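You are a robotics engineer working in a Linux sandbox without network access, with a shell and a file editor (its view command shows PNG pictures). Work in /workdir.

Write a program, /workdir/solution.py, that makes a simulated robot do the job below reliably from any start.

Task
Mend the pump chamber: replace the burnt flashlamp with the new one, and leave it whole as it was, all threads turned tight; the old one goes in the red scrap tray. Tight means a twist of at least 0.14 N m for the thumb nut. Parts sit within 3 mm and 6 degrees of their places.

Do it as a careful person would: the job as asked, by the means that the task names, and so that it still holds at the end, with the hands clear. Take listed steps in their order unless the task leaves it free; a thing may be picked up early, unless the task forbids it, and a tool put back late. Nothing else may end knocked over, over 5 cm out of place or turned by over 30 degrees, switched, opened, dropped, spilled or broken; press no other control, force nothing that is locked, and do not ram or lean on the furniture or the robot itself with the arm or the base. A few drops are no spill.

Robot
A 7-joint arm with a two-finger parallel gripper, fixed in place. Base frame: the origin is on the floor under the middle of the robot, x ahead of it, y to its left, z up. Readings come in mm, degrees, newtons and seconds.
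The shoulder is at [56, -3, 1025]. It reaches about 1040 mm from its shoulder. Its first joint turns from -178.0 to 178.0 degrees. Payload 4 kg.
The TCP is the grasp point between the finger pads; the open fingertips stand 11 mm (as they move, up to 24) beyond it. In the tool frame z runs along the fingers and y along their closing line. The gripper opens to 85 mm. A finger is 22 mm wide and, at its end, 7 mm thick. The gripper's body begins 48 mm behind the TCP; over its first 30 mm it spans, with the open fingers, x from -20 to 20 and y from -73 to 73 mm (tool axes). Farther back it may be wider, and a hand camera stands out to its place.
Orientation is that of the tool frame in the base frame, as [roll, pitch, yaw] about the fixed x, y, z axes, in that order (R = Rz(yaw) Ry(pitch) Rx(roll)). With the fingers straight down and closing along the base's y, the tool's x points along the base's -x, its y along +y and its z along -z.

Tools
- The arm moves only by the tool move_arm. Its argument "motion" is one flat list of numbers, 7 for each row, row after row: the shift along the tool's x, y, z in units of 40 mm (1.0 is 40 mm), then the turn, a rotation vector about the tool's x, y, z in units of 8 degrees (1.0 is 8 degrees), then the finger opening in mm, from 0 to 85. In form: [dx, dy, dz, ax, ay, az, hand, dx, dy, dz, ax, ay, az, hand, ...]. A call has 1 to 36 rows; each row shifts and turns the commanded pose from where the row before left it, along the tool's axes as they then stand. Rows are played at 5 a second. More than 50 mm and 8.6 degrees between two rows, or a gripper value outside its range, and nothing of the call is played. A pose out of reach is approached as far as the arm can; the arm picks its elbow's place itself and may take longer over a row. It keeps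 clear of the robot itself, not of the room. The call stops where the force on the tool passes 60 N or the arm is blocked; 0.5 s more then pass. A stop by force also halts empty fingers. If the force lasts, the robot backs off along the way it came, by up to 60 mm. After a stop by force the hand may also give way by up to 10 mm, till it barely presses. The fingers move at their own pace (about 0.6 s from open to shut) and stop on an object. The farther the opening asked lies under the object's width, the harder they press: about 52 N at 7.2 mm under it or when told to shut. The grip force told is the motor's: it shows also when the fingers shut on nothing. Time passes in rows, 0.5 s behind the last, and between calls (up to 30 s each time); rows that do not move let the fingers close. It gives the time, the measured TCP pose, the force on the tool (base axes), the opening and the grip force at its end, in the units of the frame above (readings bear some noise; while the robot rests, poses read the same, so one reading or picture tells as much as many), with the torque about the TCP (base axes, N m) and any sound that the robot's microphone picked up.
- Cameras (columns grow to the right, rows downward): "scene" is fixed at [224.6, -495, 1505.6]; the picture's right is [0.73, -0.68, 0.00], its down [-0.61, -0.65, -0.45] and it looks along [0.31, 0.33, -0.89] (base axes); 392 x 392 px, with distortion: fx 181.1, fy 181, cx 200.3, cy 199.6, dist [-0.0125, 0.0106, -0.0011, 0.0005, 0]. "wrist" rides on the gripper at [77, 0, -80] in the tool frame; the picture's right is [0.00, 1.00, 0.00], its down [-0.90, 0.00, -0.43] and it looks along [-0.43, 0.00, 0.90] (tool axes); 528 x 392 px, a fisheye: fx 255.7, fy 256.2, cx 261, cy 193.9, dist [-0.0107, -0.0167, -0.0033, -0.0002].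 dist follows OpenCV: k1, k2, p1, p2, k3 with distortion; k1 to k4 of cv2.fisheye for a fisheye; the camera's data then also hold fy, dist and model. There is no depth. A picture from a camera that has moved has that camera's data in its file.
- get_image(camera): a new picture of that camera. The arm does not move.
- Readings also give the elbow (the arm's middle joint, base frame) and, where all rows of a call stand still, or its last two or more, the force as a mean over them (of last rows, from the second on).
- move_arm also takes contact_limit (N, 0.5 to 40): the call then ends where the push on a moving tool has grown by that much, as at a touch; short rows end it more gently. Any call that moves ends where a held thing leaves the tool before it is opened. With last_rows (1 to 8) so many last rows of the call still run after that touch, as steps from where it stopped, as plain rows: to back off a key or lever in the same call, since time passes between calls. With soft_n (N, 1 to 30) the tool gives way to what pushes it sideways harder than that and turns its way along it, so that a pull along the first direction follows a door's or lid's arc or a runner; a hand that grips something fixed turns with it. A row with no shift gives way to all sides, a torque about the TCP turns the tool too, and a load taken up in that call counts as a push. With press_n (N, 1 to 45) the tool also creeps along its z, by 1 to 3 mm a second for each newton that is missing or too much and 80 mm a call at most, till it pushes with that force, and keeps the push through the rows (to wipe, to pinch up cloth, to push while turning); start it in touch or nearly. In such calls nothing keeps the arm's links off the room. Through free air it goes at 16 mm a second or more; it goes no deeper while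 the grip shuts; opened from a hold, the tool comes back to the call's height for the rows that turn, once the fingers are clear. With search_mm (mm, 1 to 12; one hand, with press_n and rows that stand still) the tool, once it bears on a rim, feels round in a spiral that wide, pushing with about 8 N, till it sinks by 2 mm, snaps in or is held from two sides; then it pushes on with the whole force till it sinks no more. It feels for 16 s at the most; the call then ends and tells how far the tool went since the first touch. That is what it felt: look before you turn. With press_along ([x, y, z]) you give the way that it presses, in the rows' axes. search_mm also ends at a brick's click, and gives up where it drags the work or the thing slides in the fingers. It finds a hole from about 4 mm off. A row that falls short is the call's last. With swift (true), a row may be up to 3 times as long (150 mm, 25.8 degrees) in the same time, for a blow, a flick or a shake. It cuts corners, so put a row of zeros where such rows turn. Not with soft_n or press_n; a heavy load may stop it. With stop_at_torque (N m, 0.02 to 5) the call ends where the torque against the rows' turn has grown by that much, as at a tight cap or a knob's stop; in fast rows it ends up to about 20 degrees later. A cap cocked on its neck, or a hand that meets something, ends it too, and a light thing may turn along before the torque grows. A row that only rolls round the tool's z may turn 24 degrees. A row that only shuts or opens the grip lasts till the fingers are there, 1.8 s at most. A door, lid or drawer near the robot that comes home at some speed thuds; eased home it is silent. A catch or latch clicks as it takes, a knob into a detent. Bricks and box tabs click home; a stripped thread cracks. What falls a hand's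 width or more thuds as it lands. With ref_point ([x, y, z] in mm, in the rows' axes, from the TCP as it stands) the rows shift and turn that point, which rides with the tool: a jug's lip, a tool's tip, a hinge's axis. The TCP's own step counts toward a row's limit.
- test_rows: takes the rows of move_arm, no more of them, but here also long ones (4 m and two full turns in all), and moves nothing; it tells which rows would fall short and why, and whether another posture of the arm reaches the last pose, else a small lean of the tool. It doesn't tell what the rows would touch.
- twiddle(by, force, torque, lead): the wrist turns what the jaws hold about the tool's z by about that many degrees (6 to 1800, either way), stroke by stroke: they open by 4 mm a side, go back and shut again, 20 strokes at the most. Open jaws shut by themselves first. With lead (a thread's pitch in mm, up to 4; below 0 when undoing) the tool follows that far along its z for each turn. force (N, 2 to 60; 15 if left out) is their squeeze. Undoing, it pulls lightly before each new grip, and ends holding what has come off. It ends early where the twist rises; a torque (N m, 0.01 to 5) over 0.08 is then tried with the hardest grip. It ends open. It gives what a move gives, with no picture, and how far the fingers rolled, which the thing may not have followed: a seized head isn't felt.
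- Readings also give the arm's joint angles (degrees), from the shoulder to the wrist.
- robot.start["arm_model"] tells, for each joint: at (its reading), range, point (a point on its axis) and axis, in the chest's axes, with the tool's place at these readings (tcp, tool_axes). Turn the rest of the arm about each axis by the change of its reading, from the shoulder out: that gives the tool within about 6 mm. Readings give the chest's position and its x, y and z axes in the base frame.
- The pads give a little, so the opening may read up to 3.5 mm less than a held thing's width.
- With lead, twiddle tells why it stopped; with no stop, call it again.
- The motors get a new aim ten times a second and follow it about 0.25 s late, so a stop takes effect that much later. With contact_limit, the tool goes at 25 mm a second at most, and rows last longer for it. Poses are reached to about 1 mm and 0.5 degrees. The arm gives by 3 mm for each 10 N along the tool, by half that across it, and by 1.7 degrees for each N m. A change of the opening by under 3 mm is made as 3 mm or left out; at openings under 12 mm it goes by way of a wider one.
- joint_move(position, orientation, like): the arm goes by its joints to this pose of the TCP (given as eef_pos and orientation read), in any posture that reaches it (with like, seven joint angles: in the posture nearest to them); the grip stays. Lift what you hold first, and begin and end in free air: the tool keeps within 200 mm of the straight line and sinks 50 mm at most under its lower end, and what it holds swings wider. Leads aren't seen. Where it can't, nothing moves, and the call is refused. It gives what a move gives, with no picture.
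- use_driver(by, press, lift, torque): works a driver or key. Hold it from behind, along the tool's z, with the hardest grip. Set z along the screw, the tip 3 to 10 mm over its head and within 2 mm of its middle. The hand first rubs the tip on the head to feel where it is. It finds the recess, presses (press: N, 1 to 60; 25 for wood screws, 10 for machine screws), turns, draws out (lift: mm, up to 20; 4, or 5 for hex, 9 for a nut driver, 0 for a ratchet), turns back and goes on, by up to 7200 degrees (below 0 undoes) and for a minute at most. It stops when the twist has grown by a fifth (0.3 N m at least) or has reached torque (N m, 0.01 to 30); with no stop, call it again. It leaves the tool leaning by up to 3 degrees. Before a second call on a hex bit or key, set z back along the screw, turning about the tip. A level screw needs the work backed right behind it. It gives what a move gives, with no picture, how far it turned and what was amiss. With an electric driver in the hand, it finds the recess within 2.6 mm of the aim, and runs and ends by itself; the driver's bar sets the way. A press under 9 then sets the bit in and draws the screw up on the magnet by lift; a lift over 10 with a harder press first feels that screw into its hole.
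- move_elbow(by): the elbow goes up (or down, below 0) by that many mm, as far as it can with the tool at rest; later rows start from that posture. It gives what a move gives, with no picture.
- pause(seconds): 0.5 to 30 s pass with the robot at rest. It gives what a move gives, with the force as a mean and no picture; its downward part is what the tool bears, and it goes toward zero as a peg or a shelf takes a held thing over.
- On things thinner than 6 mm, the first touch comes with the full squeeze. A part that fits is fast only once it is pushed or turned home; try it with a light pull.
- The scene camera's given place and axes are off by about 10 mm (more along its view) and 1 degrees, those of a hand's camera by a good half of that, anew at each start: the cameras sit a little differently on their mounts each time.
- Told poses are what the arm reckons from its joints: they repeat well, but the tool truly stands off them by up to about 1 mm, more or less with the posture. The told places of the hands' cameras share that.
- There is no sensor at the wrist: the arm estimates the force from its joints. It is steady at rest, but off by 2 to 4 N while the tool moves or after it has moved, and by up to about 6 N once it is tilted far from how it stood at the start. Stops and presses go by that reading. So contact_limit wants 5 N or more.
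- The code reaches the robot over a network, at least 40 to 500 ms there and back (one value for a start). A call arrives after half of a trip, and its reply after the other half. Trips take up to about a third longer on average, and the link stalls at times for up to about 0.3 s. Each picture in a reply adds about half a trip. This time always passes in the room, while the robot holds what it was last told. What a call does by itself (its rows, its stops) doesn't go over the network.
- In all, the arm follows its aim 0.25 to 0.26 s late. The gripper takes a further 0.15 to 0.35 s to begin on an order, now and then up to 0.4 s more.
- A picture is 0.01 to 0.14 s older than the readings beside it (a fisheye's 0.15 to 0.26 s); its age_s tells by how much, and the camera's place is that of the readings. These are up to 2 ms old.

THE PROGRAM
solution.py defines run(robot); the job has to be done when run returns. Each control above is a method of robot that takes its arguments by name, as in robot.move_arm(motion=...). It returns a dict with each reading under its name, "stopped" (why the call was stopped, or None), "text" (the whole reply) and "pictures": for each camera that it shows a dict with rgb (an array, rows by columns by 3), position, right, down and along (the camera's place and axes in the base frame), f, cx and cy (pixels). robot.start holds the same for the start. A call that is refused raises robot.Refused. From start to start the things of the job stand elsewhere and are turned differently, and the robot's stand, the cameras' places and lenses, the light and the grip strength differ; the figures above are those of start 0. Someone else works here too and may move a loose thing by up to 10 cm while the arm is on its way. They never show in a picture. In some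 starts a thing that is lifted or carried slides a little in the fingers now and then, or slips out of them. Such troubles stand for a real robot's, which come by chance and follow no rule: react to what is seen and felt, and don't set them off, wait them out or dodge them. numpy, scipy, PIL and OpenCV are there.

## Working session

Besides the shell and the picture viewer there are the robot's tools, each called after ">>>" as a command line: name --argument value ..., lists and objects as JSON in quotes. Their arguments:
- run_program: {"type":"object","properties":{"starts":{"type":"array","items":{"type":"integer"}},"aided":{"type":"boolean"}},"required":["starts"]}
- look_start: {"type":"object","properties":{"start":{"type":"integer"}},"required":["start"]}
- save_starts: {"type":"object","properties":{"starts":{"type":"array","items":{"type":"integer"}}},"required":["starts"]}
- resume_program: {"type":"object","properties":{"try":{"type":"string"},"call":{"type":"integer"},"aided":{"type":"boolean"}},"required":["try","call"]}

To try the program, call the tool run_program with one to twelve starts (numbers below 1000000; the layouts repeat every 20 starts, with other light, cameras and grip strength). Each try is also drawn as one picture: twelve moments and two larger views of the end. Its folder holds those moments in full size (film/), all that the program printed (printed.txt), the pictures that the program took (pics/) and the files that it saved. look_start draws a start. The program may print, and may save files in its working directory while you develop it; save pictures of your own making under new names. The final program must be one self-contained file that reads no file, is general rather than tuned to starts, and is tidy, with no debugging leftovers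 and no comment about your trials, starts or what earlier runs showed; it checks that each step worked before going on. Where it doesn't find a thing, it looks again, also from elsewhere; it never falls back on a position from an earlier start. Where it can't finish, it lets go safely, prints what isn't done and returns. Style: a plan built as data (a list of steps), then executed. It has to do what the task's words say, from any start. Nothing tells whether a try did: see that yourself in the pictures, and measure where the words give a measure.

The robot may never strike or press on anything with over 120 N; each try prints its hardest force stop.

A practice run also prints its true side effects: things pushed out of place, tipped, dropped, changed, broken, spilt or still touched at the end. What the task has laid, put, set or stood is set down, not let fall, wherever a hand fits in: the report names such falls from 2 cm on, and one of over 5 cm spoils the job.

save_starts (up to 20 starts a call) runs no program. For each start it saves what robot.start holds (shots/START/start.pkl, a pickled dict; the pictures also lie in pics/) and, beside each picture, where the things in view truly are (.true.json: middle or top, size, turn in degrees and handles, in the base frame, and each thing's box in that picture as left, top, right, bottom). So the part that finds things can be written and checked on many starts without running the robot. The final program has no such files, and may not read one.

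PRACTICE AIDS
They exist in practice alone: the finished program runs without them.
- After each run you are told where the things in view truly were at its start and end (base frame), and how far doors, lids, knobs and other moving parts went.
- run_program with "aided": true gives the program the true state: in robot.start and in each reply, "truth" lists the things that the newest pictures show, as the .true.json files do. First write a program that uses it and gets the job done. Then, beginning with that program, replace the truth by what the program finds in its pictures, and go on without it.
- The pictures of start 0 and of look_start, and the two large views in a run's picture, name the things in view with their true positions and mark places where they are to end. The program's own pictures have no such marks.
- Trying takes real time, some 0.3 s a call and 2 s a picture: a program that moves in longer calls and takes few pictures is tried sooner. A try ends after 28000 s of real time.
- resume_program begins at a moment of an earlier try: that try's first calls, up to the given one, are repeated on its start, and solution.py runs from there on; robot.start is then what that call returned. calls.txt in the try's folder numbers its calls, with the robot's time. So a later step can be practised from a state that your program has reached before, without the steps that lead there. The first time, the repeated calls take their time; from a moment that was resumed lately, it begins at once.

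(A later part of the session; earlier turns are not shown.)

```bash
cd /workdir && ls runs/039_start487/pics | grep png | awk 'NR>=85 && NR<=180' | tr '\n' ' '; echo; cut -c1-100 runs/039_start487/calls.txt | awk 'NR>=180 && NR<=245' | tr '\n' ';'
```

```text
282_wrist.png 292_wrist.png 294_wrist.png 296_wrist.png 298_wrist.png 302_wrist.png 304_wrist.png 306_wrist.png 309_wrist.png 313_wrist.png 318_wrist.png 322_wrist.png 323_wrist.png 325_wrist.png 327_wrist.png 329_wrist.png 332_wrist.png 337_wrist.png 340_wrist.png 341_wrist.png 343_wrist.png 345_wrist.png 348_wrist.png 351_wrist.png 356_wrist.png 361_wrist.png 362_wrist.png 364_wrist.png 366_wrist.png 368_wrist.png 371_wrist.png 373_wrist.png 379_wrist.png 384_wrist.png 385_wrist.png 388_wrist.png 390_wrist.png 392_wrist.png 396_wrist.png 403_wrist.png 407_wrist.png 412_wrist.png 413_wrist.png 415_wrist.png 417_wrist.png 419_wrist.png 423_wrist.png 430_wrist.png 441_wrist.png 442_wrist.png 444_wrist.png 446_wrist.png 448_wrist.png 452_wrist.png 461_wrist.png 473_wrist.png 474_wrist.png 476_wrist.png 478_wrist.png 480_wrist.png 484_wrist.png 490_wrist.png 499_wrist.png 504_wrist.png 505_wrist.png 507_wrist.png 509_wrist.png 511_wrist.png 515_wrist.png 524_wrist.png 529_wrist.png 530_wrist.png 532_wrist.png 534_wrist.png 536_wrist.png 540_wrist.png 553_wrist.png 556_wrist.png 557_wrist.png 559_wrist.png 561_wrist.png 563_wrist.png 567_wrist.png 580_wrist.png 582_wrist.png 584_wrist.png 586_wrist.png 592_wrist.png 594_wrist.png 596_wrist.png 604_wrist.png 606_wrist.png 609_wrist.png 611_wrist.png 614_wrist.png 
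180 775.2 s move_arm;181 776.6 s move_arm;182 781.1 s move_arm;183 782.9 s move_arm;184 783.1 s get_image;185 786.6 s move_arm;186 786.8 s get_image;187 790.3 s move_arm;188 790.5 s get_image;189 794.0 s move_arm;190 794.2 s get_image;191 808.4 s move_arm;192 810.1 s move_arm;193 811.4 s move_arm;194 812.6 s move_arm;195 813.7 s move_arm;196 820.9 s move_arm;197 823.0 s move_arm;198 824.3 s move_arm;199 828.9 s move_arm;200 830.6 s move_arm;201 830.8 s get_image;202 834.3 s move_arm;203 834.5 s get_image;204 838.0 s move_arm;205 838.3 s get_image;206 841.8 s move_arm;207 842.0 s get_image;208 856.4 s move_arm;209 858.4 s move_arm;210 859.7 s move_arm;211 866.9 s move_arm;212 869.7 s move_arm;213 871.8 s move_arm;214 873.1 s move_arm;215 877.7 s move_arm;216 879.4 s move_arm;217 879.6 s get_image;218 883.1 s move_arm;219 883.4 s get_image;220 886.9 s move_arm;221 887.1 s get_image;222 890.6 s move_arm;223 890.8 s get_image;224 902.7 s move_arm;225 904.0 s move_arm;226 905.1 s move_arm;227 905.4 s get_image;228 907.9 s move_arm;229 908.1 s get_image;230 911.2 s move_arm;231 911.5 s get_image;232 913.0 s move_arm;233 914.3 s move_arm;234 920.0 s move_arm;235 924.1 s move_arm;236 924.4 s get_image;237 926.7 s move_arm;238 929.7 s move_arm;239 931.0 s move_arm;240 933.0 s move_arm;241 938.2 s move_arm;242 941.9 s move_arm;243 942.1 s get_image;244 944.9 s move_arm;245 945.1 s get_image;
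```

```bash
cd /workdir && cat dev/job.py | sed -n 1,520p
```

```text
# ---------------------------------------------------------------------------------------------------- the things


@dataclass(frozen=True, eq=False)
class Grasp:
    """A way to hold a part."""

    pose: Pose              # the tool, in the part's axes
    width: float            # the part's width between the fingers
    opening: float          # the fingers' opening to go round it
    squeeze: float          # the opening asked to hold it
    depth: float            # how far the hand has to back off to be clear of it
    plain: bool = False     # the grasp from above by which the part is taken out and put in
    risk: float = 0         # how much less sure it is than a deep, square grasp with wide fingers
    slack: float = 7        # how much sooner than reckoned the part may come to bear when it is set down


@dataclass(frozen=True, eq=False)
class Kind:
    """A sort of thing. Its axes lie in its middle: x along it, z up. The fingers close along its y."""

    size: tuple
    solids: list
    colour: Callable        # how much a colour is its own
    grip: float = 0         # the TCP's height over its middle
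    opening: float = 0
    squeeze: float = 0
    entry: float = 0        # how far over its seat it is clear of the chamber
    gate: float = 0         # how far over its seat the fit becomes close
    seated: float = 2.8     # up to how far over its seat it may first bear and still be in it
    carry: float = 0        # how far over the bench it is kept while it is carried, beyond the usual gap
    waist: float = 0        # how far along its z it is held when it has fallen over
    fallen: list = None     # its solids when it has fallen over, if it needs others then
    hollow: Solid = None    # a space within them that gives the fingers no hold
    round_about: int = None  # the axis about which it is round

    def sigma(self, *values):
        """How far a pose may be off along and about each axis; turns that change nothing are left out."""
        sigma = np.array(values, float)
        if self.round_about is not None:
            sigma[3 + self.round_about] = 0
        return sigma

    def level_sigma(self, pose, shift, angle):
        """The same for a thing that can only have slid and turned on what bears it."""
        upward = pose.R[2] ** 2
        return self.sigma(*(shift + (0.3 - shift) * upward), *(angle * upward.round(2)))

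    def alike(self, pose, other):
        """Whether the thing looks about the same in two poses."""
        along, _, up = (pose.R * other.R).sum(0)
        return np.linalg.norm(pose.p - other.p) < 8 and up > 0.95 and (self.round_about == 2 or abs(along) > 0.97)

    def laid_flat(self, pose, level):
        """A pose tipped onto the nearest face and set on a level."""
        axes = pose.squared_to(UP).R
        return Pose([*pose.p[:2], level + np.abs(axes[2]) @ self.size / 2], axes)

    def plain_grasp(self, angle=0, along=0):
        return Grasp(Pose([along, 0, self.grip], yawed(angle) @ DOWN), self.size[1], self.opening, self.squeeze,
                     self.size[2] / 2 + 36 - self.grip, plain=True, risk=abs(along) / 40)


def lamp_kind(glass, caps, colour, masks=()):
    solids = [rod(10, -55, 55, glass, 0), rod(12, -77, -55, caps, 0), rod(12, 55, 77, caps, 0), *masks]
    return Kind((154, 12, 12), solids, colour,
                grip=20, opening=28, squeeze=6, entry=18, gate=6, seated=2, carry=15, round_about=0)


LABEL = box(85, 28, (24.2, 24.3), YELLOW)
NUT = Kind((22, 22, 21), [rod(20.6, -2.3, 10.2, GOLD), rod(12.4, -10.5, -2.3, GOLD), rod(6.2, 10.3, 10.4, DARK),
                          rod(6.2, -10.7, -10.6, DARK)], any_of(GOLD.mask, glare),
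           grip=16.5, opening=36, squeeze=10, entry=18, gate=16, waist=3, round_about=2)
COVER = Kind((216, 57, 48), [box(216, 56.8, (23.9, 24), BLUE), LABEL], any_of(BLUE.mask, YELLOW.mask),
             grip=18, opening=72, squeeze=45, entry=72, gate=23,
             fallen=[box(216, 56.8, 48, BLUE), LABEL], hollow=box(180, 50, (-25, 21)))
HOOD = Kind((96, 40, 40), channel(95.1, 38.8, 39.1, 3.3, 2.1, GOLD), any_of(GOLD.mask, glare),
            grip=23, opening=52, squeeze=30, entry=42, gate=6)
CLIP = Kind((18, 32, 28), channel(17.2, 31.4, 27.6, 4.3, 11.5, COPPER), any_of(COPPER.mask, glare),
            grip=21, opening=44, squeeze=20, entry=20, gate=12, seated=4)
NEW_LAMP = lamp_kind(GLASS, STEEL, glassy, [rod(20, -80, -70, axis=0), rod(20, 70, 80, axis=0)])   # its ends show badly
OLD_LAMP = lamp_kind(SOOT, SOOT, sooty)
TRAY = Kind((200, 90, 22), [box(199, 89, 22, RED)], RED.mask)
LAMPS = (NEW_LAMP, OLD_LAMP)

# The chamber's axes lie in the middle of its shut cover: x along it, y toward the robot.
PARTS = {
    "left nut": (NUT, (99, 0, 34.5)),
    "right nut": (NUT, (-99, 0, 34.5)),
    "cover": (COVER, (0, 0, 0)),
    "hood": (HOOD, (0, 0, -4)),
    "left clip": (CLIP, (65, 0, 4)),
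    "right clip": (CLIP, (-65, 0, 4)),
    "burnt lamp": (OLD_LAMP, (0, 0, 0)),
    "new lamp": (NEW_LAMP, (0, 0, 0)),
}
SHUT_CHAMBER = COVER.solids + [rod(22, 24, 45, centre=(x, 0)) for x in (-99, 99)]

# What stands in the way, as x, y, length, width and top: in the axes of the chamber, of the tray and of the new lamp.
FIXTURES = [
    (0, 0, 227, 68, -24), (0, 0, 278, 50, -39), (0, -44, 76, 20, -32), (0, 0, 110, 24, -9),     # base, feet, pipes, bed
    (68.5, 0, 28, 24, 5), (-68.5, 0, 28, 24, 5), (99, 0, 7, 7, 47), (-99, 0, 7, 7, 47),         # holders, studs
    (-180, -110, 16, 16, 56), (-20, -165, 180, 160, 2), (-250, -350, 900, 400, 56),             # post, glasses, optics
]
TRAY_WALLS = [(0, 0, 200, 90, -7), (97, 0, 6, 90, 11), (-97, 0, 6, 90, 11), (0, 42, 200, 6, 11), (0, -42, 200, 6, 11)]
LAMP_REST = [(0, 0, 172, 52, -19), (70, 0, 28, 26, 4), (-70, 0, 28, 26, 4)]
BENCH_LEVEL = -49.5                     # the bench top, in the chamber's axes
BENCH = ((-470, 125), (-100, 186))      # the stretch of it on which parts may be turned over
STORE = ((-470, 125), (-10, 186))       # the stretch of it on which parts are set aside
TRAY_FLOOR, REST_HEIGHT = 4, 19.5       # how far over the bench a lamp lies in the tray and on its rest
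THREAD_LENGTH, THREAD_PITCH, NUT_TORQUE = 6, 1, 0.3
TRAVEL_HEIGHT = 112                     # over the bench, for the lowest point of the empty hand
TRAVEL_GAP = 15                         # between hand or load and what they pass over; a load may slide this far
LANES = (60, 85, 110)                   # how far in front of the chamber a load may be taken past it
SEEN = 0.42                             # the share of an outline that proves a thing to be there

LOOKOUTS = [(440, -20), (470, 50), (400, -280), (400, 240), (600, -20), (280, -20)]     # to seek the chamber from

# Places over the chamber from which the camera is calibrated: position, roll from the chamber's x, lean.
CALIBRATION_VIEWS = [
    ((0, 70, 150), 90, (0, 20, 0)), ((0, 20, 140), 45, (0, 0, 0)), ((30, 0, 105), 0, (0, 0, 0)),
    ((0, 40, 105), 90, (0, 0, 0)), ((-30, 0, 105), 180, (0, 0, 0)), ((-20, 0, 100), 90, (25, 10, 0)),
    ((20, 0, 100), 90, (-25, 10, 0)), ((0, 70, 85), 90, (0, 35, 0)),
]
WORKING_VIEWS = [((x, 0, 92), 0, (0, 0, 0)) for x in (99, 20, -60)]

# A spiral of shifts at which a part is tried when it bears on something short of its seat.
NUDGES = [yawed(137.5 * k - 47.5) @ [0.4 * np.sqrt(k), 0, 0] for k in (0, *range(20))]


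@dataclass(eq=False)
class Part:
    name: str
    kind: Kind
    seat: Pose = None       # its place in the chamber
    pose: Pose = None       # where it was last seen or set down
    home: Pose = None       # where it belongs when it is not in the chamber, if it has such a place
    lost: bool = False      # it is not at pose, only somewhere near
    handled: bool = False   # it has been in the fingers
    misses: tuple = ()      # the tool poses in which the fingers have failed to take it since it was last held

    @property
    def in_chamber(self):
        return np.linalg.norm((self.pose.p - self.seat.p)[:2]) < 10 and self.pose.tilt < 15

    @property
    def solids(self):
        return self.kind.fallen if self.kind.fallen and self.pose.tilt > 10 else self.kind.solids

    def doubt(self, grasp, pose):
        """How much a grasp of the part in a pose is like those that have failed."""
        steps = [miss.step_to(pose @ grasp.pose) / [8, 8, 8, 15, 15, 15] for miss in self.misses]
        return sum(6 * np.exp(-step @ step) for step in steps)


class Trouble(Exception):
    """A step did not go as meant and has to be tried afresh."""


class Dropped(Trouble):
    """The held part has left the fingers."""


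# ------------------------------------------------------------------------------------------------------- the arm

SHOULDER = np.array([60.0, 0.0, 1025.0])
UPPER_ARM, FOREARM, WRIST_BEHIND_TCP, WRIST_REACH = 420, 314, 310, 720
SURVEY_LEAN = (0, 25, 0)                # points the hand camera straight down


def hand_axes(roll, lean=(0, 0, 0)):
    return yawed(roll) @ DOWN @ turn(lean)


def bearing(position):
    x, y, _ = np.moveaxis(position - SHOULDER, -1, 0)
    return np.degrees(np.arctan2(y, x))


def roll_and_lean(tool, near):
    """A tool pose's roll, counted within half a turn of near, and its lean from straight down."""
    roll = (np.degrees(np.arctan2(-tool.R[0, 1], tool.R[1, 1])) - near + 180) % 360 + near - 180
    return np.r_[roll, Rotation.from_matrix(hand_axes(roll).T @ tool.R).as_rotvec(degrees=True)]


def overreach(tool):
    """How far a tool pose would have to come toward the robot to be within reach."""
    wrist = tool.p - WRIST_BEHIND_TCP * tool.R[:, 2] - SHOULDER
    return np.hypot(wrist[..., 0], wrist[..., 1]) - np.sqrt(np.maximum(WRIST_REACH ** 2 - wrist[..., 2] ** 2, 0))


def within_reach(tool):
    wrist = tool.place([0, 0, -WRIST_BEHIND_TCP])
    return Pose(tool.p - yawed(bearing(wrist))[:, 0] * max(overreach(tool), 0), tool.R)


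def comes_easily(tool):
    """Whether the arm comes down to a leaning tool pose with its elbow up and no joint near its end."""
    wrist = tool.raised(100).p - WRIST_BEHIND_TCP * tool.R[:, 2] - SHOULDER
    span, heading = np.minimum(np.linalg.norm(wrist, axis=-1), WRIST_REACH), bearing(wrist + SHOULDER)
    sag = np.arccos(np.clip((FOREARM ** 2 + span ** 2 - UPPER_ARM ** 2) / (2 * FOREARM * span), -1, 1))
    pitch, toward = np.arcsin(wrist[..., 2] / span) - sag, np.radians(heading)
    forearm = np.stack([np.cos(pitch) * np.cos(toward), np.cos(pitch) * np.sin(toward), np.sin(pitch)], -1)
    roll = (roll_and_lean(tool, 0)[0] - heading) % 360
    return (span > 350) & (overreach(tool.raised(45)) < 0) & (forearm @ tool.R[:, 2] > -0.35) & (abs(roll - 180) < 140)


@functools.lru_cache
def hand_points(opening, sweep=0):
    """Points all over the fingers, knuckles, body, camera and wrist, as they come in along the tool by sweep."""
    half, tip = opening / 2, fingertip(opening - 16)
    pieces = [((-11, 11), (s * (half - 8), s * (half + 9)), (-14, tip), 6) for s in (-1, 1)]
    pieces += [((-20, 20), (-half - 33, half + 33), (-42, -14), 10), ((-24, 24), (-75, 75), (-85, -42), 12),
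               ((25, 105), (-28, 28), (-105, -55), 12), ((-46, 46), (-46, 46), (-350, -85), 16)]
    return np.vstack([skin((x, y, (back - sweep * (back < -14), front)), cell) for x, y, (back, front), cell in pieces])


class Arm:
    def __init__(self, robot):
        self.robot, self.reply = robot, robot.start
        self.opening = 85.0         # the opening asked of the fingers
        self.mount = np.zeros(6)    # how the camera sits off its told place
        self.snaps = 0              # how many clips have been heard to snap

    @property
    def tool(self):
        axes = Rotation.from_euler("xyz", self.reply["orientation"], degrees=True).as_matrix()
        return Pose(self.reply["eef_pos"], axes)

    @property
    def width(self):
        return self.reply["grip_width"]

    @property
    def twisted(self):
        """Whether many turns of the hand have wound the shoulder round toward the end of its range."""
        first, _, third = self.reply["joint angles"][:3]
        return abs(first) > 100 or abs(third) > 115

    def call(self, control, **arguments):
        """Runs one control and gives why it stopped ("" if it ran to its end)."""
        try:
            self.reply = getattr(self.robot, control)(**arguments)
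        except self.robot.Refused as refusal:
            raise Trouble(f"the robot refused a move: {refusal}")
        self.snaps += any(line.startswith("heard") and "snap" in line for line in self.reply["text"].splitlines())
        stopped = self.reply["stopped"] or ""
        if "left the tool" in stopped:
            raise Dropped("it slipped out of the fingers")
        return stopped

    def look(self):
        picture = self.robot.get_image(camera="wrist")["pictures"]["wrist"]
        return Shot(picture, self.mount, self.tool, self.width)

    def play(self, rows, **options):
        """Plays rows of six with the opening asked. Tells whether a contact limit ended them."""
        for first in range(0, len(rows), 36):
            motion = [float(value) for row in rows[first:first + 36] for value in (*row, self.opening)]
            stopped = self.call("move_arm", motion=motion, **options)
            if "as much as was asked" in stopped:
                return True
            if stopped:
                raise Trouble(f"the arm was {stopped}")
        return False

    def swing_to(self, position):
        """Goes by the joints, with the shoulder unwound, to where the camera looks straight down beside a position."""
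        heading = float(bearing(np.array(position)))
        axes = Rotation.from_matrix(hand_axes(180 + heading, SURVEY_LEAN)).as_euler("xyz", degrees=True)
        self.call("joint_move", position=position, orientation=axes.tolist(), like=[heading, 0, 0, 70, 0, 80, 0])

    def line_to(self, goal, step, via=()):
        """The poses along straight moves. A large roll is made upright, and the way that the last joint allows."""
        tool = self.tool
        start = roll_and_lean(tool, 180 + bearing(tool.p) + self.reply["joint angles"][6])
        places, turns = [tool.p, *via, goal.p], [start, roll_and_lean(goal, start[0])]
        if abs(turns[1][0] - start[0]) > 20:
            end = roll_and_lean(goal, 180 + bearing(goal.p))
            turns = [start, start * [1, 0, 0, 0], end * [1, 0, 0, 0], end]
        count = 1 + int(np.ceil(max(run_along(places)[-1] / step, run_along(turns)[-1] / 8, 1)))
        return [Pose(position, hand_axes(angles[0], angles[1:]))
                for position, angles in zip(spread_along(places, count), spread_along(turns, count))]

    def follow(self, poses, **options):
        rows = [a.step_to(b) / [40, 40, 40, 8, 8, 8] for a, b in zip(poses, poses[1:])]
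        return self.play(rows + [np.zeros(6)], **options)

    def is_at(self, goal):
        return np.linalg.norm(self.tool.p - goal.p) < 4

    def go(self, goal, step=35.0, **options):
        """Moves straight to a tool pose, by step mm a row. Tells whether a contact limit stopped it short."""
        for _ in range(3):
            if self.follow(self.line_to(goal, step), **options):
                return True
            if self.is_at(goal):
                return False
            if options and "out of reach" not in self.reply["text"]:
                return True
        raise Trouble("a place is out of reach")

    def line_up(self, goal):
        """Repeats the last bit of a move until the tool stands closely on the goal."""
        for _ in range(3):
            if np.linalg.norm((self.tool.p - goal.p)[:2]) > 0.35:
                self.go(goal)

    def sink(self, depth, force):
        """Goes slowly straight down. Tells whether it touched with that force."""
        row = np.r_[self.tool.R.T @ [0, 0, -2 / 40], 0, 0, 0]
        return self.play([row] * int(np.ceil(depth / 2)) + [np.zeros(6)], contact_limit=force)

    def drag(self, shifts, force):
        """Goes through small level shifts while it bears down with a force."""
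        rows = [np.r_[self.tool.R.T @ shift / 40, 0, 0, 0] for shift in shifts]
        self.play([np.zeros(6)] * 3 + rows + [np.zeros(6)], press_n=force)

    def roll(self, angle, torque):
        """Rolls slowly about the tool's z, no further than against that torque."""
        self.call("move_arm", motion=[0, 0, 0, 0, 0, 2 / 8, self.opening] * (angle // 2), stop_at_torque=torque)

    def set_fingers(self, opening):
        self.opening = opening
        self.play([np.zeros(6)])


# --------------------------------------------------------------------------------------------- room on the bench


class Block:
    """An upright box about a pose (or about many places at once), from low to high over the pose's middle."""

    def __init__(self, pose, length, width, low, high=1000.0, shift=0.0):
        self.axes = yawed(pose.yaw)[:2, :2].T
        self.centre = pose.p[..., :2] + shift * self.axes[0]
        self.half = np.array([length, width]) / 2
        self.low, self.high = pose.p[..., 2].min() + low, pose.p[..., 2].max() + high

    def gap(self, other):
        if self.low >= other.high or other.low >= self.high:
            return np.inf
        axes = np.vstack([self.axes, other.axes])
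        spans = np.abs(axes @ self.axes.T) @ self.half + np.abs(axes @ other.axes.T) @ other.half
        return (np.abs((self.centre - other.centre) @ axes.T) - spans).max(-1)


class Relief:
    """A map of how high things stand on the bench, each widened by a margin."""

    CELL, CELLS = 2, 900

    def __init__(self, blocks, margin, centre, floor):
        self.corner = centre[:2] - self.CELL * self.CELLS / 2
        self.heights = np.full((self.CELLS, self.CELLS), floor, np.float32)
        for block in sorted(blocks, key=lambda block: block.high):
            corners = block.centre + ([[1, 1], [1, -1], [-1, -1], [-1, 1]] * (block.half + margin)) @ block.axes
            cv2.fillConvexPoly(self.heights, self.cells(corners), float(max(block.high, floor)))

    def cells(self, points):
        return ((points[..., :2] - self.corner) / self.CELL + 0.5).astype(np.int32)

    def headroom(self, points):
        """How far a set of points (or each of many sets) could sink."""
        cells = self.cells(points).clip(0, self.CELLS - 1)
        return (points[..., 2] - self.heights[cells[..., 1], cells[..., 0]]).min(-1)


class Room:
    """Tells how hemmed in the hand is among blocks that stand on a floor."""

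    CRAMPED, BLOCKED = 1.5, 4       # beyond these the hand would come close to something, or touch it

    def __init__(self, blocks, centre, floor):
        self.floor = floor
        self.tight, self.near, self.wide = [Relief(blocks, margin, centre, floor) for margin in (1.5, 5, 14)]

    def crowding(self, tool, opening):
        """A cost for coming in along the tool to a pose (or to each of many places) with the fingers so wide."""
        hand = hand_points(opening, sweep=80) @ tool.R.T
        hand = tool.p[..., None, :] + hand[hand[:, 2] < max(self.floor + TRAVEL_HEIGHT - tool.p[..., 2].min(), 0)]
        return (3 * np.maximum(0.5 - self.tight.headroom(hand), 0) + 0.08 * np.clip(2 - self.near.headroom(hand), 0, 20)
                + 0.03 * np.clip(4 - self.wide.headroom(hand), 0, 30))


def body_block(kind, pose):
    """The upright box round a thing, however it lies."""
    x, y, _ = pose.R[:, np.abs(pose.R[2]).round(1).argmin()]
    level = Pose(pose.p, yawed(np.degrees(np.arctan2(y, x))))
    length, width, height = np.abs(level.R.T @ pose.R) @ kind.size
    return Block(level, length, width, -height / 2, height / 2)


@functools.lru_cache
def body_points(kind, cell=10):
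    return skin([(-extent / 2, extent / 2) for extent in kind.size], cell)


def hand_blocks(kind, pose):
    """The room that the open hand takes round a part: fingertips, knuckles, body and camera."""
    return [Block(pose, 24, kind.opening + 26, kind.grip - 24), Block(pose, 40, kind.opening + 66, kind.grip + 14),
            Block(pose, 48, 150, kind.grip + 42), Block(pose, 80, 56, kind.grip + 55, shift=-65)]


def lamp_block(pose):
    """The room that has to be free to roll a lamp aside."""
    return Block(pose, 160, 52, -10)


def sight_block(kind, pose):
    """The room that has to be free for the camera to see a part's near end."""
    return Block(pose, 30, kind.size[1], 12 - kind.size[2] / 2, shift=-kind.size[0] / 2 - 10)


def least_gap(blocks, others):
    return functools.reduce(np.minimum, (block.gap(other) for block in blocks for other in others), 100.0)


# ------------------------------------------------------------------------------------ freeing and righting a part


@functools.lru_cache
def walled_points(kind, axis):
    """A point for each 2 square mm of a part's middle plane that has a wall to be gripped on either side."""
    half, across = np.array(kind.size) / 2, np.eye(3)[axis]
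    points = lattice([(-extent, extent) for extent in (half - 1) * (1 - across)], 1.4).reshape(-1, 3)
    walls = np.array([points + side * (half - 2) * across for side in (1, -1)])
    walled = np.any([solid.holds(walls) for solid in kind.fallen or kind.solids], 0)
    if kind.hollow:
        walled &= ~kind.hollow.holds(walls)
    return points[walled.all(0)]


def gives_hold(kind, tool, axis):
    """How many square mm of a part's walls the pads have in a tool pose; none if the hand itself would hit it."""
    size = np.array(kind.size)
    hand = hand_points(size[axis] + 16)
    if (np.abs(tool.place(hand[hand[:, 2] <= -14])) < size / 2).all(1).any():
        return 0
    x, _, z = tool.local(walled_points(kind, axis)).T
    return 2 * np.sum((np.abs(x) < 10) & (z > -13) & (z < fingertip(size[axis]) - 2))


@functools.lru_cache
def square_grasps(kind):
    """The ways to hold a part squarely across two of its faces, with the fingertips at its middle."""
    size, grasps = np.array(kind.size), []
    holds = (0, size[0] / 2 - 20, 20 - size[0] / 2) if size[0] > 60 else (0,)
    for axis, side, angle, hold in itertools.product(np.flatnonzero(size < 60), (1, -1), range(0, 360, 15), holds):
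        across, width = side * np.eye(3)[axis], size[axis]
        toward = turn(angle * across) @ np.roll(across, 1)
        middle = np.array([hold, 0, kind.waist]) * (across == 0)
        tool = Pose(middle - fingertip(width) * toward, np.column_stack([np.cross(across, toward), across, toward]))
        area = gives_hold(kind, tool, axis)
        if area >= 30:
            grasps.append(Grasp(tool, width, width + 16, width - 12, depth=46, risk=40 / area, slack=15))
    return grasps


def best_slide(part, room, blocks, chamber, cell=4, cells=30):
    """The tool pose on top of a part and the shifts that slide it well away from all else, if that gains room."""
    shifts = lattice([(-cell * cells, cell * cells)] * 2 + [(0, 0)], cell)[:, :, 0] @ chamber.R.T
    places, start = Pose(part.pose.p + shifts, part.pose.R), (cells, cells)
    gap = least_gap([body_block(part.kind, places)], blocks)
    outward = (chamber.local(places.p)[..., :2] - np.max(BENCH, 1) + 25).max(-1)
    passable = (gap > min(gap[start], 2) - 1) & (outward < max(outward[start], 0) + 1)
    height = body_block(part.kind, part.pose).high - part.pose.p[2] + fingertip(0)
    best, most = None, 4
    for roll in (90, 180, 270, 0, 45, 135, 225, 315):
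        tool = Pose(places.p + height * UP, hand_axes(chamber.yaw + roll))
        crowding = np.where(passable & comes_easily(tool), room.crowding(tool, 0), np.inf)
        toll = np.where(crowding < Room.BLOCKED, 0.3 + crowding / 10 + 0.3 * (gap < 3), np.inf)
        cost = np.where(shifts.any(-1), np.inf, toll)
        for _ in range(cells):
            cost = np.minimum(cost, ndimage.minimum_filter(cost, 3) + toll)
        gain = np.minimum(gap, 36) - gap[start] - cost - np.linalg.norm(shifts, axis=-1) / 50
        if gain.max() > most:
            way = [np.unravel_index(gain.argmax(), gain.shape)]
            while way[0] != start:
                around = itertools.product(*[(i, max(i - 1, 0), min(i + 1, 2 * cells)) for i in way[0]])
                way.insert(0, min(around, key=cost.__getitem__))
            best, most = (Pose(tool.p[start], tool.R), np.diff([shifts[at] for at in way], axis=0)), gain.max()
    return best


def best_roll(part, room, blocks):
    """The tool pose on top of a lamp and the shifts that roll it away from what it lies by, if that gains room."""
    level, height = Pose(part.pose.p, yawed(part.pose.yaw)), 5 + fingertip(0)

    def gap(aside, length):
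        return least_gap([Block(level @ Pose([0, aside, 0]), length, 12, -5, 6)], blocks)

    best, most = None, 1
    for side, roll, along, behind in itertools.product((1, -1), (90, 270), (0, 30, -30), np.arange(3, 20, 0.5)):
        rolled = behind - 0.5       # the fingertips go twice as far, so that their rear edge catches up with its top
        first, soon, last = [level @ Pose([along, side * (11 - behind + shift), height], hand_axes(roll))
                             for shift in (0, 3, 2 * rolled)]
        if least_gap([Block(first, 22, 14, -fingertip(0))], blocks) > 1.2 and comes_easily(first):
            crowding = max(room.crowding(soon, 0), room.crowding(last, 0))
            gain = min(gap(side * rolled, 60), 40) - gap(0, 60) - crowding ** 2 / 4 - abs(along) / 60
            if gain > most and gap(side * rolled, 154) > min(gap(0, 154), 1) - 1:
                best, most = (first, [(last.p - first.p) / 8] * 8), gain
    return best


class Righting:
    """The cheapest series of grasps and places on the bench by which a part comes to stand upright and free."""

    def __init__(self, part, room, blocks, chamber):
        kind, grasps = part.kind, square_grasps(part.kind)
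        self.part, self.room, self.ways = part, room, []    # each way to lie, with all the spots that are free for it
        spots = lattice([np.add(span, (25, -25)) for span in BENCH] + [(0, 0)], 17)[::2].reshape(-1, 3)
        spots = chamber.place(spots)
        for yaw, quarter in itertools.product((0, 30, 60), QUARTER_TURNS):
            lying = kind.laid_flat(Pose(chamber.p, yawed(chamber.yaw + yaw) @ quarter), room.floor)
            way = Pose(np.c_[spots[:, :2], np.full(len(spots), lying.p[2])], lying.R)
            body = chamber.local(way.p[:, None] + body_points(kind) @ way.R.T)[..., :2]
            on_bench = (np.abs(body - np.mean(BENCH, 1)) < np.ptp(BENCH, axis=1) / 2 + 5).all((1, 2))
```

```bash
cd /workdir && cat > /tmp/sheet.py <<'EOF'
import sys, glob, os
from PIL import Image, ImageDraw
run, lo, hi, out = sys.argv[1], int(sys.argv[2]), int(sys.argv[3]), sys.argv[4]
step = int(sys.argv[5]) if len(sys.argv)>5 else 1
fs = sorted(glob.glob(f'{run}/pics/*_wrist.png'), key=lambda f:int(os.path.basename(f).split('_')[0]))
fs = [f for f in fs if lo <= int(os.path.basename(f).split('_')[0]) <= hi][::step]
W,H=264,196; C=6
R=(len(fs)+C-1)//C
S=Image.new('RGB',(W*C,H*R))
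d=ImageDraw.Draw(S)
for i,f in enumerate(fs):
    S.paste(Image.open(f).convert('RGB').resize((W,H)),((i%C)*W,(i//C)*H))
    d.text(((i%C)*W+3,(i//C)*H+3),os.path.basename(f).split('_')[0],fill=(255,255,0))
S.save(out); print(len(fs))
EOF
python3 /tmp/sheet.py runs/039_start487 240 400 /tmp/s487a.png; python3 /tmp/sheet.py runs/039_start487 401 600 /tmp/s487b.png
```

```text
50
51
```

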